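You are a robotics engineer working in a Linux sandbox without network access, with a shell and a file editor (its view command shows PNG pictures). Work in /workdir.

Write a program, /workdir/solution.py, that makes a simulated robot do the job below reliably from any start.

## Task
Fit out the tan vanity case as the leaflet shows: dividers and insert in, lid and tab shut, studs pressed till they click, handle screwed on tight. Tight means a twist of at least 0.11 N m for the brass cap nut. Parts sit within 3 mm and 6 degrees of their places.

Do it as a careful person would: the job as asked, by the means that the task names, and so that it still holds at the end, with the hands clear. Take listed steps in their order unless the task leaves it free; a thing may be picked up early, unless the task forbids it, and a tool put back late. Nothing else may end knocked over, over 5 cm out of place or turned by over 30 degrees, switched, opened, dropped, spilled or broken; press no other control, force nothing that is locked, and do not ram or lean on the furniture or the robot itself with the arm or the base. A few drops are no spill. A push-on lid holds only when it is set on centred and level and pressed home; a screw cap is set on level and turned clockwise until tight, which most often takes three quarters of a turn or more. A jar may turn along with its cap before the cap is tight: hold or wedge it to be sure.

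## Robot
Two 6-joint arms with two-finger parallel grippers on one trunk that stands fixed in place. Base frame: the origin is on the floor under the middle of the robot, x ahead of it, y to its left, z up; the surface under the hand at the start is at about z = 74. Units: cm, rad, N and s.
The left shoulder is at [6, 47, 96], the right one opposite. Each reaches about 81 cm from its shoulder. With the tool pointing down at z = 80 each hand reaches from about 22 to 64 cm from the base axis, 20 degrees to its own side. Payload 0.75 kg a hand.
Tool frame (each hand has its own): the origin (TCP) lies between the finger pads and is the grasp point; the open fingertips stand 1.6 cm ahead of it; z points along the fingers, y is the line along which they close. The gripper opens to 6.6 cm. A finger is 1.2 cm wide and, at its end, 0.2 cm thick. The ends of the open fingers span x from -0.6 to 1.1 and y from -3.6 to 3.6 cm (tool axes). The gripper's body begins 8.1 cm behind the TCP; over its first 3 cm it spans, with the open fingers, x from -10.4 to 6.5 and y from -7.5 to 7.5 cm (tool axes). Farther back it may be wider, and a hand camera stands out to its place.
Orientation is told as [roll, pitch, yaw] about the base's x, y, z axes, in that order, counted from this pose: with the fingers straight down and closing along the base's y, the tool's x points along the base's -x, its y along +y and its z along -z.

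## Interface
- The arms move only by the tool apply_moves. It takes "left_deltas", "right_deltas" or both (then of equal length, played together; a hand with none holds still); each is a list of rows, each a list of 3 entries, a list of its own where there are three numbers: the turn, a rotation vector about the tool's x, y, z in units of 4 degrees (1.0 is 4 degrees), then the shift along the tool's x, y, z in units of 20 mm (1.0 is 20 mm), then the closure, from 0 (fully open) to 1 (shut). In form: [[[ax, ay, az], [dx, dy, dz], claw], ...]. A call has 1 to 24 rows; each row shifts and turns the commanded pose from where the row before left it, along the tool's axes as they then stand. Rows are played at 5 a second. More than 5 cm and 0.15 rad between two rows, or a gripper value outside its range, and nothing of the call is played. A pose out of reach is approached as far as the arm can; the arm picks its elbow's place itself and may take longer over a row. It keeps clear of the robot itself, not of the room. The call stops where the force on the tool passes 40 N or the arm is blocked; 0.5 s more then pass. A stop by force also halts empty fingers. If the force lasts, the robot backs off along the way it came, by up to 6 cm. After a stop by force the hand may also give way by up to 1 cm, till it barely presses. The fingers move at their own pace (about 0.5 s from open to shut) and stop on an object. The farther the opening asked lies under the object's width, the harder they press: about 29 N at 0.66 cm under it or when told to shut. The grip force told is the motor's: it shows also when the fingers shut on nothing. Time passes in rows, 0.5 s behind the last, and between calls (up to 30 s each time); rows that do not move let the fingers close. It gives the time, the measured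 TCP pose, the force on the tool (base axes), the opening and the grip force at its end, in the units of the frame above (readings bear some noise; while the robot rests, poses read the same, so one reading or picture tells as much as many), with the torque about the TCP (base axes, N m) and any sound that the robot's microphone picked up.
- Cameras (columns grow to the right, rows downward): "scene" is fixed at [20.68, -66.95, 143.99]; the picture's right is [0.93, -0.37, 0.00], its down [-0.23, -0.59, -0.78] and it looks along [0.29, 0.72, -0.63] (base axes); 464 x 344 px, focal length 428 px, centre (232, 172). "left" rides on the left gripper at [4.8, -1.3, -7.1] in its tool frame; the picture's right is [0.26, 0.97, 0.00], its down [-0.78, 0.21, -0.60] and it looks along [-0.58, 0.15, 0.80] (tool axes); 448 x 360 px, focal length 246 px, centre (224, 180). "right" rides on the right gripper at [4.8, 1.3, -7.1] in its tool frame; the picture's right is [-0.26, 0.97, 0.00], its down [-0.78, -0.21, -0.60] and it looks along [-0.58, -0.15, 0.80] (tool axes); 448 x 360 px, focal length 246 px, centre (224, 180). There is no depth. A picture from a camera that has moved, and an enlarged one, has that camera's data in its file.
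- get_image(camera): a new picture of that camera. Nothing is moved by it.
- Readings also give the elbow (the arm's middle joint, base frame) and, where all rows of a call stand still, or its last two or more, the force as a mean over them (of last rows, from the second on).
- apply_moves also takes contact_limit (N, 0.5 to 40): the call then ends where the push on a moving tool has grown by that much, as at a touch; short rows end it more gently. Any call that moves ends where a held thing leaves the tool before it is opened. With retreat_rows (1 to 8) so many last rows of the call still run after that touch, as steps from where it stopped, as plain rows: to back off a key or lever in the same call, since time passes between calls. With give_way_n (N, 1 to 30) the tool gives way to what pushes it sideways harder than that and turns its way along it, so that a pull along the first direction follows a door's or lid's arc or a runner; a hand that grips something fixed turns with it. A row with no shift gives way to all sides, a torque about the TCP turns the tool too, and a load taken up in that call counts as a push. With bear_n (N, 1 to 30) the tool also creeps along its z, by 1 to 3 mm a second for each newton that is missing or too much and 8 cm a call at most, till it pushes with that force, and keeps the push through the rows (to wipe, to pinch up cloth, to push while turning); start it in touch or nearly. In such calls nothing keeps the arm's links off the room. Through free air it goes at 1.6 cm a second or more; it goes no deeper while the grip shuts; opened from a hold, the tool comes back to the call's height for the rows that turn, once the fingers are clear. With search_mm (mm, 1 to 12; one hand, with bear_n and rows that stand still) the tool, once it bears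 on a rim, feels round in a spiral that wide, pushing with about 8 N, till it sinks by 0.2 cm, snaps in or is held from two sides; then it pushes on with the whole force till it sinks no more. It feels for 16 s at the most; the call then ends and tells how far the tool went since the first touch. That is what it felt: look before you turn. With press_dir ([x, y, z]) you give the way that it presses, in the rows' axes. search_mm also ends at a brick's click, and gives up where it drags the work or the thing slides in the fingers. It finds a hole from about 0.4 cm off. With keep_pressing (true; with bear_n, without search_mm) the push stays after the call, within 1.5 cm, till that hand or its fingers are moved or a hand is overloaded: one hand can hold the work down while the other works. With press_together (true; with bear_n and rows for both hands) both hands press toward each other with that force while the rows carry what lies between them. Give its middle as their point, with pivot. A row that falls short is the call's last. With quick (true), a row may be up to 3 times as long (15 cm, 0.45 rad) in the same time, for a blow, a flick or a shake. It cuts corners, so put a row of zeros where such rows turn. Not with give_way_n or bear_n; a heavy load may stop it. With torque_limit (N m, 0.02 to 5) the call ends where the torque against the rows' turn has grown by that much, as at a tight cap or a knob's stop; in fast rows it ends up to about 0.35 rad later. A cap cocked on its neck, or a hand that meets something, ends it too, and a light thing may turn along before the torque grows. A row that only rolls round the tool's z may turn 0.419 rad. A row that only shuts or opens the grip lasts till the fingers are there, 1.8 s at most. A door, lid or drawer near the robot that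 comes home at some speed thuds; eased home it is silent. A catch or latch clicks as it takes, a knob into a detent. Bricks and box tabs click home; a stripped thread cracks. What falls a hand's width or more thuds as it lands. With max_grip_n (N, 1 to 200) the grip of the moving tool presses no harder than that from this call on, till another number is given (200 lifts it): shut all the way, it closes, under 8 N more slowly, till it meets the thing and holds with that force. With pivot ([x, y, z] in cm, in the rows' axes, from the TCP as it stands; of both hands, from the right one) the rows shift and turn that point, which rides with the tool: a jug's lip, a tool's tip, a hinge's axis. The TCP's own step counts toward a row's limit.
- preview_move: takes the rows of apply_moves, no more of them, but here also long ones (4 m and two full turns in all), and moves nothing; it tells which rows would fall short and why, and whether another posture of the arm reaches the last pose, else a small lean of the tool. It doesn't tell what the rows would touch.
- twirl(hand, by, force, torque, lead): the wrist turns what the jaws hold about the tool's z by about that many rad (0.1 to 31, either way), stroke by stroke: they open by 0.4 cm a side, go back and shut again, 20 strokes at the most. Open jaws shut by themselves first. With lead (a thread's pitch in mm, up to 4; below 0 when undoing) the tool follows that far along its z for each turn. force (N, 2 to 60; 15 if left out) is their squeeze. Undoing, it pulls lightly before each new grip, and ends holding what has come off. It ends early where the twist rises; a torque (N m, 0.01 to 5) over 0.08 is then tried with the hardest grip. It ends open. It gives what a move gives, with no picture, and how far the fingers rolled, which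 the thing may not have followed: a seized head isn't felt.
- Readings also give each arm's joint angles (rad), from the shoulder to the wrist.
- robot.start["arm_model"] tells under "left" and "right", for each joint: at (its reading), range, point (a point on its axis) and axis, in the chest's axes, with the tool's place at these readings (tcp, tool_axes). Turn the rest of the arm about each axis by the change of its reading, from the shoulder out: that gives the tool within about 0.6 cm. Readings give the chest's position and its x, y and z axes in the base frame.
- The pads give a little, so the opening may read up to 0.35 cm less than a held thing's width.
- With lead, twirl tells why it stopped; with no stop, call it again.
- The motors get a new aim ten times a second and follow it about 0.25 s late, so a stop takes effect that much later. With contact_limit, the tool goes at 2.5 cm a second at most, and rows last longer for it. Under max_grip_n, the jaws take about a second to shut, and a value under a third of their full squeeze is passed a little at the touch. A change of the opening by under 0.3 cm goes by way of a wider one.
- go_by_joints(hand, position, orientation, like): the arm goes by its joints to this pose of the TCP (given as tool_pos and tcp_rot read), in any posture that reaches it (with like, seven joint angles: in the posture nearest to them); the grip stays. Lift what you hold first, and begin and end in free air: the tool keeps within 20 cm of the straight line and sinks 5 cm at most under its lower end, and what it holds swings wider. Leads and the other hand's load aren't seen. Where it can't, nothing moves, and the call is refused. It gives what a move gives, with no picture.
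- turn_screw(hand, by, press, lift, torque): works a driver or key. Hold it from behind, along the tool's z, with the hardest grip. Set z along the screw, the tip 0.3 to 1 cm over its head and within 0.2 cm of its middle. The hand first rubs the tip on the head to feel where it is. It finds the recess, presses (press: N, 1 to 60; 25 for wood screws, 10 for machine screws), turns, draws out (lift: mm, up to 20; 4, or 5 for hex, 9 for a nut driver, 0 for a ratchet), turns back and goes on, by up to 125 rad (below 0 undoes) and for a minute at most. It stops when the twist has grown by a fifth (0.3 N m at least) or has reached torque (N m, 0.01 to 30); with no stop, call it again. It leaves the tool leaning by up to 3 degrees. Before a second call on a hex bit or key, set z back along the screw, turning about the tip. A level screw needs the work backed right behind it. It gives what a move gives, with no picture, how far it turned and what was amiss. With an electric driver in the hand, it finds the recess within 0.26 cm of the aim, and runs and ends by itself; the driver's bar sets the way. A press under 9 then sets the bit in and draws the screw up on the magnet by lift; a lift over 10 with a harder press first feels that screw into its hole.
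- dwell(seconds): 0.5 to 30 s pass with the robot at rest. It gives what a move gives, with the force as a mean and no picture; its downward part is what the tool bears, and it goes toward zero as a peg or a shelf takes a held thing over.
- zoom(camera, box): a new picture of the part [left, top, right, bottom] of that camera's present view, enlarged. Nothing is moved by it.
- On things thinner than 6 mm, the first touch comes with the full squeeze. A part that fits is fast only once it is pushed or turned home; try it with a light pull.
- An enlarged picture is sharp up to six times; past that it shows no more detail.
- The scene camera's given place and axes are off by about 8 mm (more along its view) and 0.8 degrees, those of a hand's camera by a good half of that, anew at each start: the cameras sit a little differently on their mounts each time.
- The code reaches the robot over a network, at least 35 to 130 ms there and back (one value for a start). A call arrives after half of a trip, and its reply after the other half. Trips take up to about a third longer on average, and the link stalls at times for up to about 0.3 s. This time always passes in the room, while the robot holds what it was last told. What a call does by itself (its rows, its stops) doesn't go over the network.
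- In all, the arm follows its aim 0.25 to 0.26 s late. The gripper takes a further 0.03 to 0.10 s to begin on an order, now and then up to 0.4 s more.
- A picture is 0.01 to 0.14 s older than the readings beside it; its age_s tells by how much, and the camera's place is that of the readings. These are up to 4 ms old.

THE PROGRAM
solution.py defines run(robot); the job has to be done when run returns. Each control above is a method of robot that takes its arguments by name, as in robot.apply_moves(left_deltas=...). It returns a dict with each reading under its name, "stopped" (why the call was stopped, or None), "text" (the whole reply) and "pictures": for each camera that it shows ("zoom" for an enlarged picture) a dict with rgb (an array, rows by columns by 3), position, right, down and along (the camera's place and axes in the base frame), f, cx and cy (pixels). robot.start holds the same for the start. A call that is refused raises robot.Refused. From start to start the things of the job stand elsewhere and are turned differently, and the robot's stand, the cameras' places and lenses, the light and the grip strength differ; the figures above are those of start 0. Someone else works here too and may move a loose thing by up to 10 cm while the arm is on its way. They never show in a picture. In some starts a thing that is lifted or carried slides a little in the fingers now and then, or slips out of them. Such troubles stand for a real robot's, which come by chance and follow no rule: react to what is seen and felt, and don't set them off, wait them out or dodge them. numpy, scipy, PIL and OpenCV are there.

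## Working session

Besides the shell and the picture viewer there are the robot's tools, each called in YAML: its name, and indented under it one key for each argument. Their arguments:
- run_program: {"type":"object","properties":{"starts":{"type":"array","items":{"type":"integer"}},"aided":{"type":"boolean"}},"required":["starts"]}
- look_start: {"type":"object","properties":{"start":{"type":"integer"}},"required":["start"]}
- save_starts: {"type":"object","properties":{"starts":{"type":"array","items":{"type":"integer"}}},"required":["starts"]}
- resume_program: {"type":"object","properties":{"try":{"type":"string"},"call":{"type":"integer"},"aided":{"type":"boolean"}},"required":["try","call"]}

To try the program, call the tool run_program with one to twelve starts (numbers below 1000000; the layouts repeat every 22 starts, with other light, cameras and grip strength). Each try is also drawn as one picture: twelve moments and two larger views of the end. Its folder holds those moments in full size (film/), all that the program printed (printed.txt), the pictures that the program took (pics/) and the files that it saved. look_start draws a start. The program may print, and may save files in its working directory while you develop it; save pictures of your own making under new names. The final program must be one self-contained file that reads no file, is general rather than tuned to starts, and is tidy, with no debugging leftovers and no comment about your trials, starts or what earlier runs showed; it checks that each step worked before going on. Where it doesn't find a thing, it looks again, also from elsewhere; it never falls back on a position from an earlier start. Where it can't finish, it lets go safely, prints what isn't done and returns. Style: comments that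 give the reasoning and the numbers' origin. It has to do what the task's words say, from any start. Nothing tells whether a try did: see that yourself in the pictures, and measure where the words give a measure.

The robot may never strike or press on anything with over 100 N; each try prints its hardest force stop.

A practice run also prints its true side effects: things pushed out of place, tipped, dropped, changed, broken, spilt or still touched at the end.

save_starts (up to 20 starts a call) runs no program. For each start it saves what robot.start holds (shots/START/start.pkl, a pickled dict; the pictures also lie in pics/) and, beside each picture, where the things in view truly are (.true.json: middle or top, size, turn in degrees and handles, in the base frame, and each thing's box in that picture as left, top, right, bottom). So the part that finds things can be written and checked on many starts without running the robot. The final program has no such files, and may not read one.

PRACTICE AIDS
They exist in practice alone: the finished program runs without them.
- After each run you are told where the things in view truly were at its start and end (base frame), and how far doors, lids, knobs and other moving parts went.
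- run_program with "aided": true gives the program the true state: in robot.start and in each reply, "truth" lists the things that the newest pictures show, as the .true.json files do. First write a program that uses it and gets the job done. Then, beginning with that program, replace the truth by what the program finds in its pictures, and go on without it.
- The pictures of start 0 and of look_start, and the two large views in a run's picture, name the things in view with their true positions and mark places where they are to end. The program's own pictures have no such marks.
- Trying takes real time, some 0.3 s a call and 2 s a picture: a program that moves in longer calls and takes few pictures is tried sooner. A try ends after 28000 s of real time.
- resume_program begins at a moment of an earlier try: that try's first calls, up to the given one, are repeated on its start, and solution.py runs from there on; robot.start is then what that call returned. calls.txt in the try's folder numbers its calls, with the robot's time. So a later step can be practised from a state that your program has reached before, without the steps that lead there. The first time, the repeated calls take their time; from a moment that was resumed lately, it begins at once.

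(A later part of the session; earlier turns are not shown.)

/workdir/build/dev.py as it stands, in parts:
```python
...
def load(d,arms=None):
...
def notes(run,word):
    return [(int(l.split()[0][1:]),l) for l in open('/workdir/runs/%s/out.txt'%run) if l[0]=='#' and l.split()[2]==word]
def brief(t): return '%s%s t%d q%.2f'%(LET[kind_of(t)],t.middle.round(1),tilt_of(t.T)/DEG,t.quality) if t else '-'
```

```bash
cd /workdir; tools/o 033_start13 0 260 | cut -c1-230 | sed -n 1,70p; cat src/50_fit*
```

```text
#74 101s level [-0.01 0.5 2.99] [-0.01 0.01 0.07 -0.02 -0.01]
#74 101s level [0.05 -1.59 -1.01] [-0.05 -0 0.05 -0.01 -0.05 0.02 0.07 0.02 -0.01 0.03 -0.02 0.02 -0.05]
#74 101s ===== 1 standing the case within reach cpu 45
#74 101s case move inf 3.00 Ca[38 10 77.85] y-96.0 t0 [-8.7 0.67 5.36]
#78 138s case 0.53 [0 -0.8 0.35 -0.17 -0.22 0.1] Ca[42.19 6.29 77.88] y25.8 t0
#80 143s hover 0.55 [-0.24 0.15 -0.01 -0.03 -0.04 -0.06] Ca[42.18 6.29 77.88] y25.8 t0
#85 148s settle 3 [0.78 -0.44 0.68 -0.53 -0.11 -0.07]
#86 149s grip 0.48
#92 172s down [0.44 -0.23 0.23] [1.1, -0.1, 0.7]
#93 173s down [0.36 -0.22 0.08] [4.5, -2.1, 7.6]
#101 188s case 0.51 [4.83 -2.45 0.19 -0 0.12 0.37] Ca[38.13 10.08 77.9] y-95.9 t0
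#101 188s ===== 2 the long divider cpu 49
#105 195s confirm 0.52 Lo[43.57 36.52 76.8] y15.2 t0
#105 195s fetch 1.51 0.00
#107 198s hover 0.42 [0.54 0.21 0.06 0.06 -0.05 0.01] Lo[43.62 36.54 76.81] y15.2 t0
#110 202s settle 1 [0.45 0.22 -0.42 0.04 0.06 0.02]
#111 203s grip 0.30
#115 213s hold [0.18 0.19 0.15 0.2 -0.09 -0.09] [1.49 2.37 0.86] Lo[37.96 10.38 85.16] y-96.1 t4
#115 213s case 0.74 [-0.38 0.04 0.36 -0 -0.04 -0.05] Ca[38.08 10.08 77.94] y-96.0 t0
#117 216s settle 1 [0.43 -0.35 0.03 0.24 -0.24 0]
#121 221s worked -0.05 [-0.41 -1.36 -0.59 -0.19 0.36 0.38] [1.8, 0.4, 3.1]
#122 221s hold [0.24 0.16 0.13 0.15 -0.08 -0.09] [-0 -0.06 -0.05] Lo[37.91 10 82.67] y-95.7 t4
#124 223s worked 0.01 [-0.45 -0.86 0.06 -0.16 0.01 -0] [0.3, -1.6, 2.4]
#125 224s settle 1 [-0.02 -0.05 0.02 0.06 -0.17 -0.07]
#127 226s worked 0.36 [0.7 -2.17 3.5 -0.43 -0.16 -0.17] [-1.7, 0.5, 10.6]
#128 226s hold [0.26 0.2 0.17 0.13 -0.09 -0.1] [-0.18 -0.13 0.16] Lo[37.98 9.9 80.38] y-96.1 t4
#135 237s case 0.60 [1.48 -3.19 0.21 -0.06 -0.15 0.68] Ca[38.22 9.77 77.96] y-95.3 t0
#135 237s sits [0.27 0.3 0.29 0.29 0.43 0.44] [0.23 -2.47 38.84] 5.53 Lo[37.98 9.76 80.64] y-96.5 t6
#135 237s way 3 0.03
#141 250s settle 3 [0.65 -0.32 -0.15 -0.39 -0.11 0.13]
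#143 253s pushed [0.05 0.14 -0.07]
#149 263s case 0.61 [-0.04 0.52 -0.15 -0.03 -0.09 -0.08] Ca[38.22 9.82 77.95] y-95.4 t0
#149 263s sits [0.03 0.01 0.01 0.04 0.39 0.39] [-0.13 -2.9 38.46] 5.00 Lo[37.94 9.86 80.59] y-96.6 t5
#149 263s way 3 0.03
#154 274s settle 2 [0.7 0.08 0.18 0.17 0.01 0.05]
#156 276s pushed [0.07 0.3 -0.05]
#162 287s case 0.62 [-0.16 0.02 0.08 -0.05 -0.08 -0.05] Ca[38.21 9.82 77.95] y-95.4 t0
#162 287s sits [0.03 0.01 0.01 0.05 0.4 0.4] [-0.12 -2.42 38.11] 4.26 Lo[37.97 9.85 80.56] y-96.7 t4
#162 287s way 3 0.03
#167 298s settle 2 [-0.2 0.35 0.86 -0.24 0.08 0.09]
#169 300s pushed [0.05 0.13 -0.05]
#175 310s case 0.62 [-0.26 0.39 0.11 -0.06 -0.08 -0.03] Ca[38.18 9.86 77.96] y-95.5 t0
#175 310s sits [0.03 0.01 0.01 0.05 0.4 0.4] [-0.1 -2.22 38.02] 4.12 Lo[37.96 9.89 80.57] y-96.7 t4
the long divider: the long divider doesn't sit in its place
#179 317s case 0.50 [-0.37 -0.16 -0.62 0.05 0.15 0.13] Ca[38.16 9.84 77.9] y-95.3 t0
#184 328s confirm 0.40 Lo[37.98 9.87 80.56] y-96.7 t4
#184 328s fetch 3.77 0.00
#186 332s hover 0.32 [-0.59 0.37 -0.04 -0.11 0.02 0.04] Lo[37.92 9.91 80.55] y-96.6 t4
#192 338s settle 4 [-0.12 -0.3 -0.22 -0.42 -0.43 -0.18]
#193 339s grip 0.30
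#196 343s hold [0.23 0.2 0.16 0.26 -0.08 -0.1] [1.2 2.1 1.65] Lo[37.94 10.02 85.45] y-95.1 t4
#196 343s case 0.72 [-1.24 1.21 0.3 0.01 -0.04 -0.47] Ca[38.02 9.96 77.93] y-95.8 t0
#200 347s settle 3 [0.11 -0.65 1.11 -0 0.04 0.1]
#204 352s worked 0.04 [0.8 -1.04 0.34 -0.42 -0.21 0.26] [-0.2, 1.8, 4.4]
#205 352s hold [0.16 0.14 0.15 0.11 0.04 -0.1] [0 0 0] Lo[37.93 9.9 82.76] y-95.6 t4
#207 354s worked 0.06 [0.27 -0.05 0.66 0.19 -0.01 0.5] [0.8, -0.2, 5.8]
#207 354s settle 0 [0.37 -0.18 0.62 0.19 -0.01 0.5]
#209 357s worked 0.29 [1.57 0.06 2.85 -0.09 -0.1 -0.2] [1.3, 4.1, 12.3]
#210 357s hold [0.03 -0 0.13 0.04 0.13 -0.08] [0 0 0] Lo[38 10.02 80.32] y-96.0 t4
#217 369s case 0.57 [0.32 -1.25 0.24 -0.02 -0.08 0.37] Ca[38.05 9.84 77.96] y-95.4 t0
#217 369s sits [0.3 0.3 0.31 0.29 0.26 0.24] [0.4 -1.94 1.36] 2.50 Lo[37.86 9.82 76.89] y-97.4 t3
#217 369s way 4 0.05
#221 375s settle 2 [0.15 0.06 0.11 -0.31 -0.27 0.1]
#223 378s pushed [-0.13 -0.23 -0.77]
#229 391s case 0.52 [0.61 0.15 -0.25 -0.1 -0.1 -0.14] Ca[38.11 9.86 77.93] y-95.6 t0
#229 391s sits [0.19 0.21] [0.86 -1.54 0.13] 2.43 Lo[37.95 9.78 76.74] y-96.9 t2
the long divider: the long divider is not in its place
#233 401s case 0.48 [-0.38 -0.54 -0.33 0.03 0.1 0.04] Ca[38.09 9.8 77.9] y-95.5 t0
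#246 438s confirm 0.16 Lo[40.55 9.91 80.64] y-87.7 t49


# ---------------------------------------------------------------- fitting shapes to pictures

# Hue (degrees), saturation and brightness of the materials once the table counts as white. Each is told
# by where its range begins to hold, holds fully, begins to fade and has faded.
ANY = (-999, -998, 998, 999)
PALETTE = [(TAN, (11, 15, 23.5, 26), (0.2, 0.33, 0.82, 0.95), ANY),
           (CREAM, (27, 32, 41, 48), (0.1, 0.18, 0.47, 0.6), (0.2, 0.35, 9, 10)),
           (WINE, (-35, -18, 9, 17), (0.15, 0.28, 2, 3), ANY),
           (BRASS, (31, 34, 50, 62), (0.33, 0.5, 2, 3), ANY),
           (BRASS, (20, 25, 50, 62), (0.7, 0.8, 2, 3), ANY),        # where it mirrors wood or leather
           (WOOD, (23, 26, 31.5, 34), (0.25, 0.38, 0.68, 0.8), ANY),
           (DARK, ANY, (-2, -1, 0.3, 0.5), (-2, -1, 0.3, 0.45)),
           (GREY, ANY, (-2, -1, 0.1, 0.18), (0.3, 0.42, 9, 10))]
HSV_STEPS = [(np.arange(256) * 1.5 + 180) % 360 - 180, np.arange(256) / 255, np.arange(256) / 128]
LIKENESS = np.float32([[np.interp(steps, ranges[k], (0, 1, 1, 0)) for _, *ranges in PALETTE]
                       for k, steps in enumerate(HSV_STEPS)])


def materials(colours):
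    """How much each colour of a white-balanced picture looks like each material, from 0 to 1."""
    hsv = cv2.split(cv2.convertScaleAbs(cv2.cvtColor(colours, cv2.COLOR_RGB2HSV) * np.float32([1 / 1.5, 255, 128])))
    out = np.zeros((GREY + 1,) + colours.shape[:2], np.float32)
    for k, (material, *_) in enumerate(PALETTE):
        hue, saturation, value = [cv2.LUT(channel, table) for channel, table in zip(hsv, LIKENESS[:, k])]
        out[material] = np.maximum(out[material], hue * saturation * value)
    return np.moveaxis(out, 0, 2)


def outline(thing, view, others, most=260):
    """The points of a thing's outlines and lines that a view should show: where they are in the thing,
    their pixels, their outward normals in the picture, and the materials inside and outside."""
    edges, inside, eye = thing.shape.edges, thing.shape.kinds, view.camera[:3, 3]
    points = moved(thing.T, edges[:, 0])
    along, first, second = np.swapaxes(edges[:, 1:] @ thing.T[:3, :3].T, 0, 1)
    sight = points - eye
    rim = (first * sight).sum(1) * (second * sight).sum(1) < 0        # one face toward the eye, one away
    index = np.flatnonzero((rim | (inside < 0)) & view.holds(view.project(points)) & (view.local(points)[:, 2] > 3))
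    index = index[np.linspace(0, len(index) - 1, min(len(index), 2 * most)).astype(int)]
    pixels, far, inside = view.project(points[index]), norm(sight[index]), inside[index]
    out = np.cross(along[index], sight[index])
    out *= np.where((out * (first + second)[index]).sum(1) < 0, -1, 1)[:, None]
    normals = unit((out @ view.camera[:3, :3])[:, :2])
    probes = pixels + np.multiply.outer([-1.5, -0.2, 0.4, 2.5], normals)
    depth, material, number = [a.reshape(4, -1) for a in cast(eye, view.rays(probes).reshape(-1, 3), [thing] + others)]
    inside = np.where((inside == BRASS) & (material == BRASS).all(0) & (depth[3] > far + 0.15), CREASE, inside)
    shows = (number[:2] == 0).all(0) & np.where(
        inside < 0, depth[1] > far - 0.1,
        (material[:2] == inside).all(0) & (material[2:] != inside).all(0) & (depth[2:] > far - 0.5).all(0))
    return edges[index[shows], 0], pixels[shows], normals[shows], inside[shows], material[3, shows]


class Scan:
    """Short lines across a thing's expected edges in one view, and how edge-like each place on them is."""
    HALF = 10

    def __init__(self, thing, view, others, reach):
        self.points, pixels, self.normals, inside, outside = outline(thing, view, others)
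        if len(pixels) < 4:
            return
        local = view.local(moved(thing.T, self.points))
        self.scale = view.f / np.median(local[:, 2])                 # pixels to the cm
        self.step = max(reach * self.scale / self.HALF, 0.8)
        places = pixels[:, None] + self.normals[:, None] * self.step * np.arange(-self.HALF - 3, self.HALF + 4)[:, None]
        aside = self.normals[:, None] @ [[0, 1], [-1, 0]]
        picture = view.rgb / view.arm.white
        colours = sum(cv2.remap(picture, (places + s * aside).astype(np.float32), None, cv2.INTER_LINEAR,
                                borderMode=cv2.BORDER_REPLICATE) for s in (-1, 0, 1)) / 3

        def at(values, offset):
            return values[:, 3 + offset:values.shape[1] - 3 + offset]

        like, rows = materials(colours), np.arange(len(pixels))
        own, beyond = like[rows, :, inside], like[rows, :, outside]
        beyond = np.where(outside[:, None] < 0, 1 - own, np.maximum(beyond, 0.5 * (1 - own)))
        fitting = np.maximum(at(own, -1), at(own, -2)) * np.maximum(at(beyond, 2), at(beyond, 3))
        fitting[inside < 0] = 0.7
        change = norm(at(colours, 1) - at(colours, -1))
        # A seam is a pale thread: it stands out most in blue.
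        blue, wide = ndimage.uniform_filter1d(colours[..., 2], 3), 2 + (0.1 * self.scale > 2.5 * self.step)
        thread = 3 * (at(blue, 0) - np.maximum(at(blue, wide), at(blue, -wide)))
        change[inside == SEAM] = np.maximum(thread, 0)[inside == SEAM]
        contrast = (change / (at(colours, 0).mean(2) + 0.15)) ** 2
        self.score = contrast / (contrast + 0.15 ** 2) * (0.1 + 0.9 * fitting)
        before, after = np.roll(change, 1, 1), np.roll(change, -1, 1)
        self.peaks = np.where((change >= before) & (change > after), self.score, 0)
        self.peaks[:, [0, -1]] = 0
        between = np.clip((after - before) / (2 * np.maximum(2 * change - before - after, 1e-6)), -0.5, 0.5)
        self.places = np.arange(-self.HALF, self.HALF + 1) + between
        # How many steps each point moves along its line as the thing shifts or turns about its middle.
        pull = np.c_[self.normals, -(self.normals * local[:, :2]).sum(1) / local[:, 2]] * view.f / local[:, 2:]
        pull = pull @ view.camera[:3, :3].T @ thing.T[:3, :3] / self.step
        self.motion = np.c_[pull, np.cross(self.points - thing.shape.middle, pull)]


def fit(thing, views, others, spread, reach=0.5, hands=True):
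    """Move a thing till its edges lie on those in the views. spread is how far it may be off, as three
    shifts and three turns along its own axes; reach how far to look for the edges. Returns the share of
    its edges that were found, from 0 to 1, and sets thing.shown to the number of edge points looked for."""
    middle, spread, total = shift(*thing.shape.middle), np.array(spread, float), np.zeros(6)
    chance = np.random.default_rng(0).normal(size=(400, 6)) * np.linspace(0, 1.2, 400)[:, None]
    others = [other for other in others if other is not thing]
    thing.shown = 0
    for stage, span in enumerate([reach, reach / 2, min(reach / 4, 0.15), 0.08]):
        scans = [Scan(thing, view, others + fingers_in(view) * hands, span) for view in views]
        scans = [scan for scan in scans if len(scan.points) > 3]
        if not scans:
            return 0.0
        # Each view may also be shifted a little as a whole: the calibration is good to about 0.3 mm.
        J = np.c_[np.vstack([scan.motion for scan in scans]),
                  linalg.block_diag(*[scan.normals * scan.scale / scan.step for scan in scans])]
        firmness = np.r_[spread, [0.03] * 2 * len(scans)] ** -2
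        places, peaks = np.vstack([scan.places for scan in scans]), np.vstack([scan.peaks for scan in scans])
        # The shapes are good to about 0.25 mm and an edge is found to half a step.
        error = np.concatenate([np.full(len(s.points), np.hypot(0.5, 0.025 * s.scale / s.step)) for s in scans])
        x, rows = np.zeros(J.shape[1]), np.arange(len(J))
        if stage == 0:                # many poses are tried first, so as not to settle on a neighbouring edge
            trials = chance * np.minimum(spread, np.repeat([reach, reach / thing.shape.radius], 3) / 1.5)
            score = ndimage.gaussian_filter1d(np.pad(np.vstack([s.score for s in scans]), [(0, 0), (3, 3)]), 1.2)
            lands = np.clip(np.rint(J[:, :6] @ trials.T) + Scan.HALF + 3, 0, score.shape[1] - 1).astype(int)
            x[:6] = trials[score[rows[:, None], lands].sum(0).argmax()]
        for leeway in (4, 3, 2.2, 1.8, 1.5, 1.5):
            miss = places - (J @ x)[:, None]
            match = peaks * np.exp(-0.5 * (miss / (leeway * error[:, None])) ** 2)
            best = match.argmax(1)
            miss, match = miss[rows, best], match[rows, best]
            weight = match / (2 * error) ** 2             # neighbouring points err alike, so each counts less
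            H = J.T @ (J * weight[:, None]) + np.diag(firmness)
            x += np.linalg.solve(H, J.T @ (weight * miss) - firmness * np.r_[total + x[:6], x[6:]])
        thing.T, total = thing.T @ middle @ twist(x[:6]) @ inv(middle), total + x[:6]
    thing.shown = len(match)
    return match.sum() / (len(match) + 3)
```

```bash
cd /workdir; sed -n 95,285p src/10_arm*
```

```text
        self.reply = reply
        n = self.name
        told = pose(Rotation.from_euler("xyz", reply[n + "_tcp_rot"]).as_matrix() @ DOWN, reply[n + "_tool_pos"])
        self.q = self.blend(np.array(reply[n + "_joint angles"])[JOINTS], told, 0.6e-3, 1.2e-3)
        self.gap = reply[n + "_opening"]

    def reach(self, q):
        return norm((self.chain(q)[1] - self.shoulder)[..., :2])

    def aim_for(self, q, slack):
        """The aim that holds the joints at q, each at the place slack (-1 to 1) within its play."""
        lead = slack * PLAY
        lead[1] = (lead[1] - DROOP) * self.reach(q)
        return q + lead

    def resync(self):
        """After a stop, the robot's commanded pose is the measured one."""
        self.aim, self.command, self.slack = self.q.copy(), self.chain(self.q)[2], np.zeros(6)

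    def strides(self, path):
        """Lengths of a joint path's steps at the tool, with 1 rad counted as 30 cm."""
        T = self.chain(path)[2]
        D = inv(T[:-1]) @ T[1:]
        return np.maximum(norm(D[:, :3, 3]), 30 * norm(turn_vector(D[:, :3, :3])))

    def rows(self, aims):
        """The rows that take the commanded pose on through these joint aims."""
        rows = []
        for T in self.chain(aims)[2]:
            D = inv(self.command) @ T
            spin, way = np.round(turn_vector(D[:3, :3]) / (4 * DEG), 2), np.round(D[:3, 3] / 2, 2)
            self.command = self.command @ pose(turn(spin * 4 * DEG), way * 2)
            rows.append([spin.tolist(), way.tolist(), 1 - self.opening / WIDEST])
        self.aim = aims[-1].copy()
        return rows

    def call(self, rows, **options):
        try:
            self.read(self.robot.apply_moves(**{self.name + "_deltas": rows}, **options))
        except self.robot.Refused as refusal:
            self.resync()
            raise Setback("a move was refused: %s" % refusal)
        self.heard += str(self.reply.get("heard") or "")
        if self.reply["stopped"] or "out of reach" in self.reply["text"]:
            self.resync()
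        return not self.reply["stopped"]

    def send(self, aims, **options):
        """Play joint aims, one a row. Tells whether all were played."""
        aims = np.vstack([self.aim, aims])
        splits = (self.strides(aims) / 4.1).astype(int) + 1         # a row may go 5 cm and 0.15 rad
        aims = np.vstack([np.linspace(a, b, n + 1)[1:] for a, b, n in zip(aims, aims[1:], splits)])
        return all(self.call(self.rows(part), **options) for part in np.array_split(aims, -(-len(aims) // 24)))

    def play(self, aims, **options):
        if not self.send(aims, **options):
            raise Setback("the %s arm was stopped: %s" % (self.name, self.reply["stopped"]))

    @staticmethod
    def bounded(error):
        """So much of an aim's error as friction can explain. The rest comes from a touch, and must not add up."""
        most = np.array([8, 8, 12, 15, 15, 15]) * 1e-3
        return error.clip(-most, most)

    def aims_along(self, path, pace, fine=False):
        """Aims that follow a path of joint angles at up to pace cm a row. Each joint's aim leads it by
        its play, so that the arm keeps to the path in spite of friction. A fine move also carries on
        the error that the aim has at present, and goes in even steps; others ease in and out."""
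        path = densify(np.vstack([self.q, path]))
        done = np.r_[0, np.cumsum(self.strides(path) / pace + 1e-6)]
        steps = np.ones(max(round(done[-1]), 1)) if fine else np.r_[0.5, np.ones(int(done[-1])), 0.6, 0.25]
        marks = np.cumsum(steps) / steps.sum() * done[-1]
        trim = self.bounded(self.aim - self.aim_for(self.q, self.slack)) * fine
        aims, last = [], self.q
        for q in np.stack([np.interp(marks, done, joint) for joint in path.T], -1):
            moving = abs(q - last) > 1.5e-3
            self.slack, last = np.where(moving, np.sign(q - last), self.slack), np.where(moving, q, last)
            aims.append(self.aim_for(q, self.slack) + trim)
        return np.array(aims)

    def follow(self, path, pace=3.5):
        """A move through free air. The robot never tells its commanded pose, and rows only add to it. So what
        the move misses by corrects our idea of that pose: wholly if it is more than friction explains."""
        self.play(self.aims_along(path, pace))
        miss = self.strides(np.array([self.q, path[-1]]))[0]
        self.aim = self.aim + np.clip(miss, 0.3, 1) * (self.q - path[-1])
        self.command = self.chain(self.aim)[2]
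        if miss > 0.7:
            note("missed", miss, (self.q - path[-1]) * 1e3)
            self.play(self.aims_along(path[-1:], 1.0))

    def line(self, T, start=None):
        """Joint path for a straight move of the fingertips."""
        path = self.solve(between(self.tip() if start is None else start, T))
        if np.isnan(path[-1]).any():
            raise Setback("out of the %s arm's reach" % self.name)
        return path[~np.isnan(path[:, 0])]

    def glide(self, T, pace=0.5):
        """A short, fine, straight move."""
        self.play(self.aims_along(self.line(T), pace, fine=True))

    def jacobian(self):
        """Shift and turn of the fingertips, in base axes, for a radian of each joint."""
        return gap_between(self.tip(), self.tip(self.q + 1e-4 * np.eye(6))).T / 1e-4

    def nudge(self, T, rows=1):
        """A step of a few mm toward T. The shoulder moves in jerks, so it is left stuck in the middle of its
        play. The wrist has the least play and makes up for what the heavy joints leave; that tilts the tool
        by half a degree for 2 mm."""
        weights = 1 / np.array([0.02, 0.02, 0.1, 0.02, 0.02, 0.005])
        J, miss = self.jacobian() * weights[:, None], gap_between(self.tip(), T) * weights
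        need = np.linalg.lstsq(J * [1, 0, 1, 1, 1, 1], miss, rcond=None)[0]
        need = np.linalg.lstsq(J * (abs(need) > [4e-3, 1, 2.5e-3, 0, 0, 0]), miss, rcond=None)[0].clip(-0.05, 0.05)
        slack = np.where(abs(need) > 1.5e-3, np.sign(need), self.slack * [0.6, 0, 0.6, 1, 1, 1])
        aim = self.aim_for(self.q, self.slack)
        # Joints overshoot a little as they break loose, so the last few mrad are held back.
        aim += self.bounded(self.aim - aim) + need - 0.4 * need.clip(-4e-3, 4e-3) + 0.7 * (slack - self.slack) * PLAY
        aims = np.linspace(self.aim, aim, rows + 1)[np.r_[1:rows + 1, rows]]
        # The robot passes over changes under about 2 mm. So the shoulder's aim zigzags within its play,
        # which moves nothing.
        aims[:, 1] = self.aim_for(self.q, slack)[1] - 0.008 * (np.arange(rows, -1, -1) % 2)
        self.slack = slack
        self.play(aims)

    def close_in(self, T, attempt):
        """The shoulder joins in only if it is off by more than its jerks, and less readily each time."""
        if abs(self.solve(T)[1] - self.q[1]) > 0.006 + 0.003 * attempt:
            self.glide(T, 0.3)
        else:
            self.nudge(T)

    def settle(self, T, within=0.05, tries=8):
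        for attempt in range(tries):
            if norm(gap_between(self.tip(), T) * [1, 1, 0.5, 0, 0, 4]) < within * (1 + attempt / 8):
                break
            self.close_in(T, attempt)
        note("settle", attempt, gap_between(T, self.tip()) * [10, 10, 10, 57, 57, 57])

    def dip(self, T, depth):
        """From a few mm above the pose T, sink through it and on by depth. Only the shoulder turns, so the
        fingertips keep to one arc however it jerks; the wrist first sets them on the arc that meets T."""
        for attempt in range(7):
            swing = self.jacobian()[:, 1]
            height = np.clip(self.tip()[2, 3] - T[2, 3], 0.2, 0.7)
            start = shift(*swing[:3] / swing[2] * height) @ T
            if norm(gap_between(self.tip(), start) * [1, 1, 0.3, 0, 0, 3]) < 0.03 + 0.005 * attempt:
                break
            self.close_in(start, attempt + 1)
        note("dip", attempt, height, gap_between(start, self.tip()) * [10, 10, 10, 57, 57, 57])
        aim, self.slack[1] = self.aim.copy(), 1
        aim[1] = self.aim_for(self.q, self.slack)[1] - (height + depth) / swing[2]
        self.play(np.linspace(self.aim, aim, 6)[1:])

    def press(self, force, rows=4):
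        """Bear straight down on what the fingertips, or what they hold, already touch."""
        yielding = -force * self.jacobian()[2] / 100 / STIFFNESS
        self.slack = np.sign(yielding) * (abs(yielding) > 2e-3)
        self.play(np.linspace(self.aim, self.aim_for(self.q, self.slack) + yielding, rows + 1)[1:])

    def spin(self, angle, step, **options):
        """Turn the last joint alone, by step rad a row. Tells whether it went all the way."""
        count = min(int(abs(angle) / step) + 1, 24)
        units = round(angle / count / (4 * DEG), 2)
        rows = [[[0, 0, float(self.sense * units)], [0, 0, 0], 1 - self.opening / WIDEST]] * count
        self.aim[5] += count * units * 4 * DEG
        self.command = self.command @ pose(rz(self.sense * count * units * 4 * DEG))
        return self.call(rows, **options)

    def grip(self, opening, **options):
        self.opening = opening
        self.play(self.aim, **options)
        return self.gap


def densify(path, step=0.02):
    """The same joint path with no gap over step rad."""
    parts = [np.linspace(a, b, int(abs(b - a).max() / step) + 2)[1:] for a, b in zip(path, path[1:])]
    return np.vstack([path[:1]] + parts)


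def between(A, B, step=0.7):
    """Poses along the straight way from A to B."""
    spin, way = turn_vector(B[:3, :3] @ A[:3, :3].T), (B - A)[:3, 3]
    share = np.linspace(0, 1, int(max(norm(way), 12 * norm(spin)) / step) + 2)[:, None]
    return pose(turn(share * spin) @ A[:3, :3], A[:3, 3] + share * way)


def told_camera(picture):
    u, _, v = np.linalg.svd(np.c_[picture["right"], picture["down"], picture["along"]])
    return pose(u @ v, picture["position"])
```

```bash
cd /workdir; cat tools/h1.py; cat tools/two; ls tmp/*.pkl; cat build/harness.py
```

```text
from dev import *
import harness
R=[]
for f in sorted(glob.glob('/workdir/runs/03[1-9]_*/hold_*.pkl'))[int(os.environ['K'])::2]:
    view,things,truth,case=undump(f); A=view.arm; p=A.load; k=LET[p.shape]
    if k not in 'SNC': continue
    tip=view.camera@inv(A.mount)@A.fingers; start=turned_to(tip@A.hold,tip[:3,1]); across=abs(tip[:3,1]@start[:3,:3])>.7; rows=[]
    for sunk, swung, slide, swing, handicap in HOLD_TRIALS:
        p.T = tip @ pose(ry(swung), sunk * UP) @ inv(tip) @ start
        q=fit(p,[view],things,np.r_[np.where(across, 0.04, slide), np.where(across, swing, 0.012)],.25+slide)
        rows.append([q,p.shown,*gap_between(inv(tip) @ start, inv(tip) @ p.T)[[0, 2, 4]] * [10, 10, 57]])
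    R.append((f,k,np.array(rows)))
pickle.dump(R,open('/workdir/tmp/holds%s.pkl'%os.environ['K'],'wb'))
#!/bin/bash
cd /workdir; tools/mk; cd build; export OMP_NUM_THREADS=1 OPENBLAS_NUM_THREADS=1
K=0 python - <../tools/$1.py > ../tmp/b0 2>&1 &  K=1 python - <../tools/$1.py > ../tmp/b1 2>&1; wait; cat ../tmp/b0 ../tmp/b1
tmp/ba_004_start3.pkl
tmp/ba_004_start5.pkl
tmp/brass.pkl
tmp/fk_0_capnut2.pkl
tmp/fk_0_thelid.pkl
tmp/fk_11_collar2.pkl
tmp/fk_11_thelid.pkl
tmp/fk_1_stud4.pkl
tmp/fk_4_thelongdivider.pkl
tmp/fk_5_thelongdivider.pkl
tmp/fk_6_theinsert.pkl
tmp/fk_8_capnut2.pkl
tmp/fk_8_collar1.pkl
tmp/fk_8_collar2.pkl
tmp/fk_9_collar2.pkl
tmp/holds0.pkl
tmp/holds1.pkl
tmp/poses.pkl
tmp/sfm_004_start3.pkl
tmp/sfm_004_start5.pkl
tmp/sv_004_start3.pkl
tmp/sv_004_start5.pkl
tmp/sv_025_start0.pkl
tmp/sv_025_start1.pkl
tmp/sv_025_start10.pkl
tmp/sv_025_start2.pkl
tmp/sv_025_start6.pkl
tmp/sv_025_start7.pkl
tmp/sv_025_start8.pkl
tmp/sv_025_start9.pkl
tmp/sv_031_start11.pkl
tmp/sv_031_start4.pkl
tmp/w_004_start3.pkl
tmp/w_004_start5.pkl
tmp/w_025_start0.pkl
tmp/w_025_start1.pkl
tmp/w_025_start10.pkl
tmp/w_025_start2.pkl
tmp/w_025_start6.pkl
tmp/w_025_start7.pkl
tmp/w_025_start8.pkl
tmp/w_025_start9.pkl
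tmp/w_031_start11.pkl
tmp/w_031_start4.pkl
"""Development wrapper: logs calls, compares estimates with the truth, saves checkpoints."""
import pickle,sys,traceback,time,os
import numpy as np, lib
from lib import *
def _reg():
    r={k:v for k,v in vars(lib).items() if isinstance(v,lib.Shape)}; r.update({'STOOD%d'%i:v for i,v in enumerate(lib.STOOD.values())}); return r
def dump(o,f):
    ids={id(v):k for k,v in _reg().items()}
    class P(pickle.Pickler):
        def persistent_id(s,x): return 'robot' if isinstance(x,Log) else ids.get(id(x))
    with open(f,'wb') as h: P(h).dump(o)
def undump(f,robot=None):
    r=_reg(); r['robot']=robot
    class U(pickle.Unpickler):
        def persistent_load(s,k): return r[k]
    return U(open(f,'rb')).load()
LET={STUD:'S',NUT:'N',COLLAR:'C',LONG:'Lo',SHORT:'Sh',INSERT:'In',HANDLE:'Ha',OPEN:'Ca',AJAR:'Ca',SHUT:'Ca'}
TRUE={'S':('corner stud',.85),'N':('cap nut',1),'C':('collar',.35),'Lo':('long divider',2.2),'Sh':('short divider',2.2),'In':('insert',1.3),'Ha':('leather handle',1.5),'Ca':('vanity case',3.9)}
class Log:
    def __init__(s, robot):
        s.robot = robot; s.start = robot.start; s.Refused = robot.Refused; s.n0=0
        s.log = [('start', {}, s.strip(robot.start))]; s.truth=robot.start.get('truth'); s.t=0
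    def strip(s, r):
        r = dict(r); r['pictures'] = {k: {a: b for a, b in v.items() if a != 'rgb'} for k, v in r.get('pictures', {}).items()}
        return r
    def __getattr__(s, n):
        if n.startswith('__'): raise AttributeError(n)
        def f(**k):
            r = getattr(s.robot, n)(**k); s.log.append((n, k, s.strip(r))); s.truth=r.get('truth') or s.truth; s.t=r.get('time',s.t)
            if r.get('stopped') or r.get('heard'): s.note('!!',r.get('stopped') or '',r.get('heard') or '')
            return r
        return f
    def fmt(s,a):
        if isinstance(a,lib.Thing):
            k=LET.get(kind_of(a),'?'); n,h=TRUE.get(k,('??',0)); c=moved(a.T,[[0,0,h]])[0]; o='%s%s y%.1f t%.0f'%(k,s.fmt(c),yaw_of(a.T)/DEG,tilt_of(a.T)/DEG)
            l=[t for t in s.truth or [] if t['name'].endswith(n)]
            if l:
                t=min(l,key=lambda t:norm(c-t['centre'])); o+=' (true %s y%s t%s)'%(s.fmt(np.array(t['centre'])),t.get('yaw',''),t.get('tilt',''))
            return o
        if isinstance(a,np.ndarray): return '['+' '.join(('%.2f'%x).rstrip('0').rstrip('.') for x in a.ravel())+']'
        return '%.2f'%a if isinstance(a,float) else str(a)
    def note(s,*a): print('#%d %.0fs'%(s.n0+len(s.log)-1,s.t),*map(s.fmt,a))
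def main(robot,body):
    L=Log(robot); out=sys.stdout; sys.stdout=open('out.txt','w',buffering=1); lib.note=L.note
    def checkpoint(job,tag):
        n=L.n0+len(L.log)-1; dump((job,L.start),'ck_%04d.pkl'%n); L.note('=====',tag,'cpu %.0f'%time.process_time()); pickle.dump(L.log,open('log.pkl','wb'))
    lib.checkpoint=checkpoint
    ch=lib.Handler.check_hold
    def check_hold(job,arm,view):
        dump((view,job.bench.things,L.truth,job.case),'hold_%04d.pkl'%(L.n0+len(L.log)-1)); return ch(job,arm,view)
    lib.Handler.check_hold=check_hold
    try: body(L)
    except Exception: print(traceback.format_exc()[-1800:])
    finally: L.note('end cpu %.0f'%time.process_time()); pickle.dump(L.log,open('log.pkl','wb')); sys.stdout=out
def resume(L,f):
    job,L.start=undump(f,L); L.n0=int(f[-8:-4]); job.__dict__.setdefault("failed_grips",[]); return job
def job(robot,skip=(),only=None,ck=None,first=None,last=None,tries=3,go_on=True,pre=None,post=None):
    lib.cv2.setNumThreads(1)
    def body(L):
        if ck:
            f=ck
            if not isinstance(ck,str):   # several candidates: the one whose arm stands as this robot's
                q=np.array(robot.start['left_joint angles'])[JOINTS]; f=min(ck,key=lambda f:abs(undump('/workdir/runs/'+f)[0].left.q-q).max())
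            J=resume(L,'/workdir/runs/'+f); k0=J.at if first is None else first
        else: J=lib.Job(L); k0=0
        if pre: pre(J)
        for k,(name,step) in enumerate(J.steps()):
            if k<k0 or k in skip or (last is not None and k>last): continue
            J.at=k
            if k: lib.checkpoint(J,'%d %s'%(k,name))
            if not J.attempt(name,step,tries):
                L.note('FAILED',name)
                if k in (0,1,5) or not go_on: break
                if not J.attempt('hands',lambda again:J.empty_hands(),2): break
        J.at=99; lib.checkpoint(J,'end'); J.attempt('hands',lambda again:J.empty_hands(),2)
        if post: post(J,L)
    main(robot,body)

def leftovers(J,L):
    for k,p in enumerate(J.loose(*BRASSES)[:3]):
        if p in J.bench.things and p.middle[1]<-10 and tilt_of(p.T)>.5:
            views=J.bench.inspect(J.use(J.nearer(p.middle)),p); dump((views,J.bench.things,p,L.truth),'left_%d.pkl'%k)
```

```bash
cd /workdir/build; cat > ../tmp/a.py <<'E'
import pickle,numpy as np
R=sum([pickle.load(open('/workdir/tmp/holds%d.pkl'%k,'rb')) for k in (0,1)],[])
H=np.array([0,.04,.08,.07,.12,.12])
def r0(r): return r[:,0]-H
def r1(r): return r[:,0]*np.minimum(1,(r[:,1]+3)/(r[0,1]+3))-H
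def r2(r): return r0(r)-np.minimum(.6*abs(r[:,4])/57,.12)
def r3(r): return r1(r)-np.minimum(.4*abs(r[:,4])/57,.08)
def r4(r): return r[:,0]*np.minimum(1,(r[:,1]+3)/(r[0,1]+3))**.5-H-np.minimum(.5*abs(r[:,4])/57,.1)
for rule in (r0,r1,r2,r3,r4):
    out=[]
    for f,k,r in sorted(R,key=lambda x:x[0]):
        s=rule(r); b=s.argmax()
        if s[b]>.2 and (abs(r[b,4])>3 or np.hypot(r[b,2],r[b,3])>2.0): out.append('%s:%s%s(%.1f %.1f %.0f)'%(f.split('/')[3].replace('_start','s')[1:],f[-8:-4].lstrip('0'),k,*r[b,2:]))
    print(rule.__name__,len(out),' '.join(out))
E
python - <../tmp/a.py
```

```text
r0 15 31s0:769N(-2.3 1.6 -0) 31s2:319S(-1.3 -1.7 -12) 32s24:426C(0.4 1.9 4) 32s26:839N(-0.2 -1.7 -7) 32s28:262S(1.3 -1.9 -0) 32s29:519N(0.8 -1.9 0) 32s30:345S(0.7 -3.0 -0) 32s30:653N(1.3 -2.9 0) 32s33:504S(1.3 0.7 -14) 32s33:1147S(1.5 -2.0 -0) 32s33:1178S(1.8 0.6 -14) 33s12:453S(1.9 3.2 12) 33s19:289S(-2.9 1.9 -13) 33s19:328S(-0.7 3.9 11) 33s19:464S(-2.1 -6.4 0)
r1 11 31s0:769N(0.8 3.1 36) 31s2:319S(-1.3 -1.7 -12) 32s24:426C(0.4 1.9 4) 32s26:839N(-0.2 -1.7 -7) 32s28:262S(1.3 -1.9 -0) 32s29:519N(0.8 -1.9 0) 32s30:345S(0.7 -3.0 -0) 32s30:653N(1.3 -2.9 0) 32s33:1147S(1.5 -2.0 -0) 33s19:328S(-0.7 3.9 11) 33s19:464S(-2.1 -6.4 0)
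r2 9 31s0:769N(-2.3 1.6 -0) 32s24:426C(0.4 1.9 4) 32s28:262S(1.3 -1.9 -0) 32s29:519N(0.8 -1.9 0) 32s30:345S(0.7 -3.0 -0) 32s30:653N(1.3 -2.9 0) 32s33:1147S(1.5 -2.0 -0) 33s19:328S(-2.4 1.9 0) 33s19:464S(-2.1 -6.4 0)
r3 10 31s0:769N(-2.3 1.6 -0) 32s24:426C(0.4 1.9 4) 32s26:839N(-0.2 -1.7 -7) 32s28:262S(1.3 -1.9 -0) 32s29:519N(0.8 -1.9 0) 32s30:345S(0.7 -3.0 -0) 32s30:653N(1.3 -2.9 0) 32s33:1147S(1.5 -2.0 -0) 33s19:328S(-2.4 1.9 0) 33s19:464S(-2.1 -6.4 0)
r4 9 31s0:769N(-2.3 1.6 -0) 32s24:426C(0.4 1.9 4) 32s28:262S(1.3 -1.9 -0) 32s29:519N(0.8 -1.9 0) 32s30:345S(0.7 -3.0 -0) 32s30:653N(1.3 -2.9 0) 32s33:1147S(1.5 -2.0 -0) 33s19:328S(-2.4 1.9 0) 33s19:464S(-2.1 -6.4 0)
```

```bash
cd /workdir; sed -n 1,150p src/60_bench*
```

```text
# ---------------------------------------------------------------- the bench, and ways across it

def clutter(views, known, spots):
    """Two maps of the table in cells of 1 cm: how high things of unknown shape stand, and where it is bare."""
    def judge(flat, darkest):
        def blocked(colours, expected):
            smooth = cv2.GaussianBlur(colours, (0, 0), 1.2)
            like, bright = materials(smooth), smooth.mean(2)
            even = cv2.morphologyEx(bright, cv2.MORPH_GRADIENT, np.ones((3, 3))) < 0.14 * bright
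            table = (like[..., GREY] > 0.3) & (bright > darkest) & (bright < 1.2) & even
            free = table | ndimage.binary_dilation((like[..., flat] > 0.3).any(2) | (expected != NOTHING), iterations=3)
            return cv2.morphologyEx(np.uint8(~free), cv2.MORPH_CLOSE, np.ones((9, 9))), np.ones_like(bright)
        return blocked

    def closed(values, size):
        return ndimage.grey_closing(values * 1.0, size)

    ground = np.c_[ROOM[:, :2], [TABLE + 0.5, TABLE + 1]]
    floor = Votes(views, known, ground, 1.0, judge([BRASS], 0.55))
    bare = floor.share[..., 0] < 0.55
    wood = votes_for(SEAT, views, known, ground, 1.0).share[..., 0] > 0.5
    wood = closed(ndimage.binary_opening(wood, np.ones((2, 2))), 5)
    # Space is free where pictures look through it at the table, at wood, at brass or at a known thing.
    blocked = Votes(views, known, ROOM + 1.5 * UP, 1.0, judge([WOOD, BRASS], 0)).share
    height = closed(np.cumprod(blocked > 0.72, 2).sum(2), 5)
    # Grey things show only by their outlines or by tracked spots, so whatever leaves a trace counts as
    # 5 cm high. The table's front edge and the shadows round known things don't.
    on_table = np.maximum.accumulate(bare.mean(1) > 0.5).cumsum()[:, None] > 1
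    crowded = (norm(spots[:, None] - spots) < 4).sum(1) > 2
    spots = spots[crowded & (np.min([thing.distance(spots) for thing in known], 0) > 2.5)]
    tops = np.zeros_like(height)
    cells = np.clip(np.rint(spots[:, :2] - ROOM[0, :2]).astype(int), 0, np.array(tops.shape) - 1)
    np.maximum.at(tops, tuple(cells.T), spots[:, 2] - TABLE)
    apart = np.min([thing.distance(floor.places + np.outer([0, 8, 16], UP)).min(2) for thing in known], 0) > 2.5
    trace = ((blocked[..., 0] > 0.5) | ~bare | (tops > 2.5)) & apart & on_table
    trace = closed(trace > ndimage.maximum_filter(wood, 5), 5)
    # Broad things hide the space above them. The spots tracked on them tell how high they really are.
    tops = np.maximum.accumulate(ndimage.maximum_filter(tops * trace, (3, 21)))
    height = np.clip(height, np.maximum(tops, 5), np.maximum(tops + 3, 9))
    return np.maximum(height * trace, wood) * on_table, on_table & (trace + wood == 0)


# The hand in the fingertips' frame: the rail that the fingers run on, the camera, the bracket opposite
# it and the motor, after the sizes that the task gives.
HAND = thinned(Shape([block((-2.3, 1.7), (-7.5, 7.5), (-11.6, -9.4), DARK),
                      block((1.7, 6.3), (-3.2, 3.2), (-12, -8.7), DARK),
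                      block((-11.8, -2.3), (-2.8, 2.8), (-15.6, -11.1), DARK),
                      block((-3.5, 3.5), (-3.5, 3.5), (-24, -11.6), DARK)]).edges[:, 0], 90)
FINGER_SKIN = np.vstack([FINGER[:4], thinned(FINGERS[0].edges[:, 0], 26)])
SAFE = 2.5                            # clearance that is ample for a move at speed
LIFT = np.array([0, -1, 0, 0, 1, 0])  # raises the hand by about 5 cm for 0.1 rad, and keeps its tilt


def from_robot(points):
    """Distances from the robot's own deck and the arms' footings. Their sizes are those by which preview_move keeps
    the hand off them, and a cm more, since the calibration may shift the whole scene by that much."""
    x, y, z = np.moveaxis(points, -1, 0)
    return np.minimum(np.maximum(x - 17.5, z - 84), np.maximum(np.hypot(x - 6, abs(y) - 47) - 9, z - 112))


class Bench:
    """The known things on the table, and a field of distances from the table and all else."""

    def __init__(self):
        self.things, self.heights, self.field, self.bare = [], None, None, None

    def chart(self, views, spots):
        self.heights, bare = clutter(views, self.things, spots)
        solid = np.arange(-2.5, 40) < self.heights[..., None]
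        self.field = (ndimage.distance_transform_edt(~solid) - ndimage.distance_transform_edt(solid)) + solid - 0.5
        self.bare = ndimage.distance_transform_edt(np.pad(bare, 1))[1:-1, 1:-1] - 0.5

    def others(self, *things):
        return [thing for thing in self.things if thing not in things]

    def height(self, points):
        return ndimage.map_coordinates(self.heights, np.moveaxis(points[..., :2] - ROOM[0, :2], -1, 0), order=0)

    def bareness(self, points):
        """How far the table under each point is bare all round."""
        return ndimage.map_coordinates(self.bare, np.moveaxis(points[..., :2] - ROOM[0, :2], -1, 0), order=1)

    def distance(self, points, things):
        cells = np.moveaxis(points - [*ROOM[0, :2], TABLE - 2.5], -1, 0)
        out = np.minimum(ndimage.map_coordinates(self.field, cells, order=1, mode="nearest"), from_robot(points)).clip(max=3)
        for thing in things:
            near = points[..., 2] < thing.middle[2] + thing.shape.radius + 3
            out[near] = np.minimum(out[near], thing.distance(points[near]))
        return out

    def clearances(self, arm, q, opening, things):
        """For each posture, the distances of points on the hand and forearm, and what each should have."""
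        finger = FINGER_SKIN + [0, opening / 2, 0]
        skin = np.vstack([finger, finger * [1, -1, 1], HAND])
        elbow, wrist = [moved(arm.base, joint) for joint in arm.chain(q + arm.flex(q))[:2]]
        forearm = np.linspace(wrist, elbow, 10, axis=1) - 4.5 * UP
        distances = self.distance(np.concatenate([moved(arm.tip(q), skin), forearm], 1), things)
        # The fingertips are placed to a millimetre and may brush the table; the rest is known more roughly.
        return distances, np.r_[np.interp(-skin[:, 2], [0, 3, 9], [0.1, 0.6, 1.0]), np.ones(10)]

    def effort(self, arm, T, opening, things):
        """How awkward each of a stack of fingertip poses is: 0 when easy, inf when impossible."""
        q = arm.solve(T)
        cost = strain(q)
        able = np.isfinite(cost)
        if able.any():
            distances, wanted = self.clearances(arm, q[able], opening, things)
            room = ((distances + 0.3) / (wanted + 0.3)).min(1)
            cost[able] += np.where(room > 0.35, 4 * np.maximum(1.4 - room, 0) ** 2, np.inf)
        return cost

    def route(self, arm, goal):
        """A joint path to a goal: straight if that is clear, else rising at the start and sinking at the end.
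        Where neither does, as beside the open lid, branches grow at random from both ends till two can be joined."""
        things, chance = self.others(arm.load), np.random.default_rng(0)

        def gaps(path):
            least = self.clearances(arm, path, max(arm.gap, arm.opening), things)[0].min(1)
            if arm.load:
                carried = moved(arm.tip(path) @ arm.hold, arm.load.shape.skin)
                least = np.minimum(least, self.distance(carried, things).min(1))
            return least

        def length(a, b):             # roughly in cm
            return norm((b - a) * [45, 45, 30, 20, 20, 8])

        def price(a, b):
            clear = gaps(densify(np.array([a, b]), 0.025))
            return length(a, b) * np.mean(1 + 3 * np.maximum(SAFE - clear, 0) ** 2) if clear.min() > floor else np.inf

        floor = min(0.8, gaps(np.array([arm.q, goal])).min() - 0.15)
        trees = [[(0, [arm.q])], [(0, [goal])]]         # each branch is its price and its postures
        for scatter in (0, 0.5, 1, 1, 1.5, 2):
            for tree, rise in itertools.product(trees, (0.06, 0.13, 0.22, 0.33, 0.46) + (0, 0.1, 0.3) * 8 * (scatter > 0)):
                cost, way = tree[chance.integers(len(tree)) if scatter else 0]
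                stop = way[-1] + rise * LIFT + scatter * chance.normal(0, [0.1, 0.05, 0.15, 0, 0.1, 0.3])
                stop = np.clip(stop, *(arm.limits + [0.03, -0.03]).T)
                cost += price(way[-1], stop) if stop[2] > 0.5 else np.inf
                tree += [(cost, way + [stop])] * int(cost < np.inf)
            pairs = [(a + b + length(out[-1], back[-1]), a + b, out, back) for a, out in trees[0] for b, back in trees[1]]
            pairs = [pairs[k] for k in chance.permutation(len(pairs))[:60]]
            best, lowest = None, np.inf
            for least, cost, out, back in sorted(pairs, key=lambda pair: pair[0]):
                if least < lowest and (cost := cost + price(out[-1], back[-1])) < lowest:
                    best, lowest = out + back[::-1], cost
            if best:
                return densify(np.array(best), 0.025)
        raise Setback("no clear way for the %s arm" % arm.name)
```

```bash
cd /workdir; grep -H '!!' runs/0[23]*/out.txt | grep -v -E '!!  (click|snap|pop|\[|a )' | grep -v -i 'torque' | sed 's/runs\///; s/\/out.txt//' | cut -c1-170 | head -50; ls runs | wc -l
```

```text
026_start1:#85 158s !!  thud
026_start10:#86 150s !! stopped in row 6 (left hand): the force on the tool passed its limit at 40 N (the readings are from after the stop); the commanded pose is now the
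026_start3:#89 155s !! stopped in row 4 (left hand): the force on the tool passed its limit at 40 N (the readings are from after the stop); the commanded pose is now the 
026_start3:#123 218s !! stopped in row 5 (left hand): the force on the tool passed its limit at 40 N (the readings are from after the stop); the commanded pose is now the
026_start3:#156 279s !! stopped in row 5 (left hand): the force on the tool passed its limit at 40 N (the readings are from after the stop); the commanded pose is now the
026_start5:#114 228s !!  thud
026_start6:#91 158s !! stopped in row 4 (left hand): the force on the tool passed its limit at 40 N (the readings are from after the stop); the commanded pose is now the 
026_start9:#117 236s !!  thud
029_start10:#182 312s !! stopped in row 7 (left hand): the force on the tool passed its limit at 40 N (the readings are from after the stop); the commanded pose is now th
029_start10:#267 457s !! stopped in row 6 (left hand): the force on the tool passed its limit at 43 N (the readings are from after the stop); the commanded pose is now th
029_start10:#277 486s !! stopped in row 1 (left hand): the force on the tool passed its limit at 40 N (the readings are from after the stop); the commanded pose is now th
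029_start10:#301 535s !! stopped in row 17 (left hand): the held thing left the tool; the commanded pose is now the measured one thud
029_start3:#217 379s !!  thud
029_start3:#384 632s !! stopped in row 2 (left hand): the force on the tool passed its limit at 44 N (the readings are from after the stop); the commanded pose is now the
029_start3:#399 647s !! stopped in row 3 (left hand): the force on the tool passed its limit at 44 N (the readings are from after the stop); the commanded pose is now the
029_start3:#427 675s !! stopped in row 3 (left hand): the force on the tool passed its limit at 46 N (the readings are from after the stop); the commanded pose is now the
029_start3:#454 718s !! stopped in row 8 (right hand): the held thing left the tool; the commanded pose is now the measured one 
029_start3:#868 1366s !!  thud
029_start5:#187 338s !! stopped in row 5 (left hand): the force on the tool passed its limit at 43 N (the readings are from after the stop); the commanded pose is now the
029_start5:#198 356s !! stopped in row 9 (left hand): the force on the tool passed its limit at 40 N (the readings are from after the stop); the commanded pose is now the
029_start5:#207 371s !! stopped in row 7 (left hand): the force on the tool passed its limit at 40 N (the readings are from after the stop); the commanded pose is now the
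029_start5:#333 584s !! stopped in row 3 (left hand): the force on the tool passed its limit at 48 N (the readings are from after the stop); the commanded pose is now the
029_start5:#344 596s !! stopped in row 4 (left hand): the force on the tool passed its limit at 43 N (the readings are from after the stop); the commanded pose is now the
029_start5:#356 608s !! stopped in row 4 (left hand): the force on the tool passed its limit at 43 N (the readings are from after the stop); the commanded pose is now the
029_start6:#182 311s !! stopped in row 5 (left hand): the force on the tool passed its limit at 41 N (the readings are from after the stop); the commanded pose is now the
029_start6:#189 323s !! stopped in row 10 (left hand): the force on the tool passed its limit at 40 N (the readings are from after the stop); the commanded pose is now th
029_start6:#197 335s !! stopped in row 9 (left hand): the force on the tool passed its limit at 40 N (the readings are from after the stop); the commanded pose is now the
029_start6:#224 394s !!  thud
029_start6:#302 512s !! stopped in row 5 (left hand): the force on the tool passed its limit at 40 N (the readings are from after the stop); the commanded pose is now the
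029_start6:#506 763s !! stopped in row 2 (left hand): the force on the tool passed its limit at 49 N (the readings are from after the stop); the commanded pose is now the
029_start6:#607 862s !! stopped in row 4 (left hand): the force on the tool passed its limit at 47 N (the readings are from after the stop); the commanded pose is now the
029_start6:#894 1311s !! stopped in row 9 (left hand): the held thing left the tool; the commanded pose is now the measured one 
031_start0:#657 1126s !! stopped in row 9 (left hand): the held thing left the tool; the commanded pose is now the measured one 
031_start0:#872 1468s !!  thud
031_start1:#256 432s !!  thud
031_start1:#1072 1754s !!  thud
031_start11:#193 314s !!  thud
031_start2:#256 424s !!  thud
031_start2:#1114 1782s !! stopped in row 1 (left hand): the held thing left the tool; the commanded pose is now the measured one 
031_start3:#195 325s !! stopped in row 7 (left hand): the held thing left the tool; the commanded pose is now the measured one 
031_start3:#259 441s !!  thud
031_start8:#250 444s !!  thud
032_start27:#219 384s !!  thud
032_start28:#230 408s !!  thud
032_start29:#221 367s !!  thud
032_start31:#235 409s !!  thud
032_start32:#259 449s !!  thud
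032_start33:#205 351s !!  thud
032_start33:#1368 2459s !! stopped in row 9 (left hand): the held thing left the tool; the commanded pose is now the measured one 
033_start12:#928 1425s !!  thud
85
```

```bash
cd /workdir; for f in runs/0[23]*/out.txt; do awk -v f=$f '/=====/{s=$4" "$5" "$6" "$7} /held thing left/{print f,$1,s,"| prev:",substr(p,1,90)} {p=$0}' $f; done | sed 's/runs\///; s/\/out.txt//'; ls -d runs/029* runs/03* | wc -l
```

```text
024_start5 stopped  | prev: chest axes: [[1.0, 0.0, 0.0001], [0.0, 1.0, 0.0], [-0.0001, 0.0, 1.0]]
024_start5 50  | prev: stopped in row 1 (left hand): the held thing left the tool; the commanded pose is now the 
029_start10 #301 5 the lid cpu | prev: #299 529s settle 2 [-0.11 -0.45 1.28 0.29 0.14 -0.25]
029_start10 the 5 the lid cpu | prev: #301 535s !! stopped in row 17 (left hand): the held thing left the tool; the commanded po
029_start3 #454 11 collar 1 cpu | prev: #452 714s grip 2.49
029_start3 collar 11 collar 1 cpu | prev: #454 718s !! stopped in row 8 (right hand): the held thing left the tool; the commanded po
029_start6 #894 15 cap nut 2 | prev: #892 1306s settle 3 [0.32 -0.65 0.88 -2.01 -3.59 0.05]
031_start0 #657 12 collar 2 cpu | prev: #655 1122s grip 2.67
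031_start0 collar 12 collar 2 cpu | prev: #657 1126s !! stopped in row 9 (left hand): the held thing left the tool; the commanded po
031_start2 #1114 15 cap nut 2 | prev: #1107 1776s settle 3 [0.03 0.8 -0.21 0.04 -0.07 0.13]
031_start3 #195 4 the insert cpu | prev: #193 322s grip 1.30
031_start3 the 4 the insert cpu | prev: #195 325s !! stopped in row 7 (left hand): the held thing left the tool; the commanded pos
032_start33 #1368 14 cap nut 1 | prev: #1366 2455s settle 2 [0.3 -0.33 0.19 0.06 0.11 -0.06]
033_start13 #747 5 the lid cpu | prev: #744 1278s settle 2 [-0.72 0.75 1.19 0.24 0.06 0.28]
033_start13 the 5 the lid cpu | prev: #747 1288s !! stopped in row 12 (left hand): the held thing left the tool; the commanded p
033_start14 #220 4 the insert cpu | prev: #218 380s grip 1.32
033_start14 the 4 the insert cpu | prev: #220 385s !! stopped in row 10 (left hand): the held thing left the tool; the commanded po
033_start21 #605 15 cap nut 2 | prev: #602 944s grip 1.59
033_start21 cap 15 cap nut 2 | prev: #605 953s !! stopped in row 18 (left hand): the held thing left the tool; the commanded po
33
```

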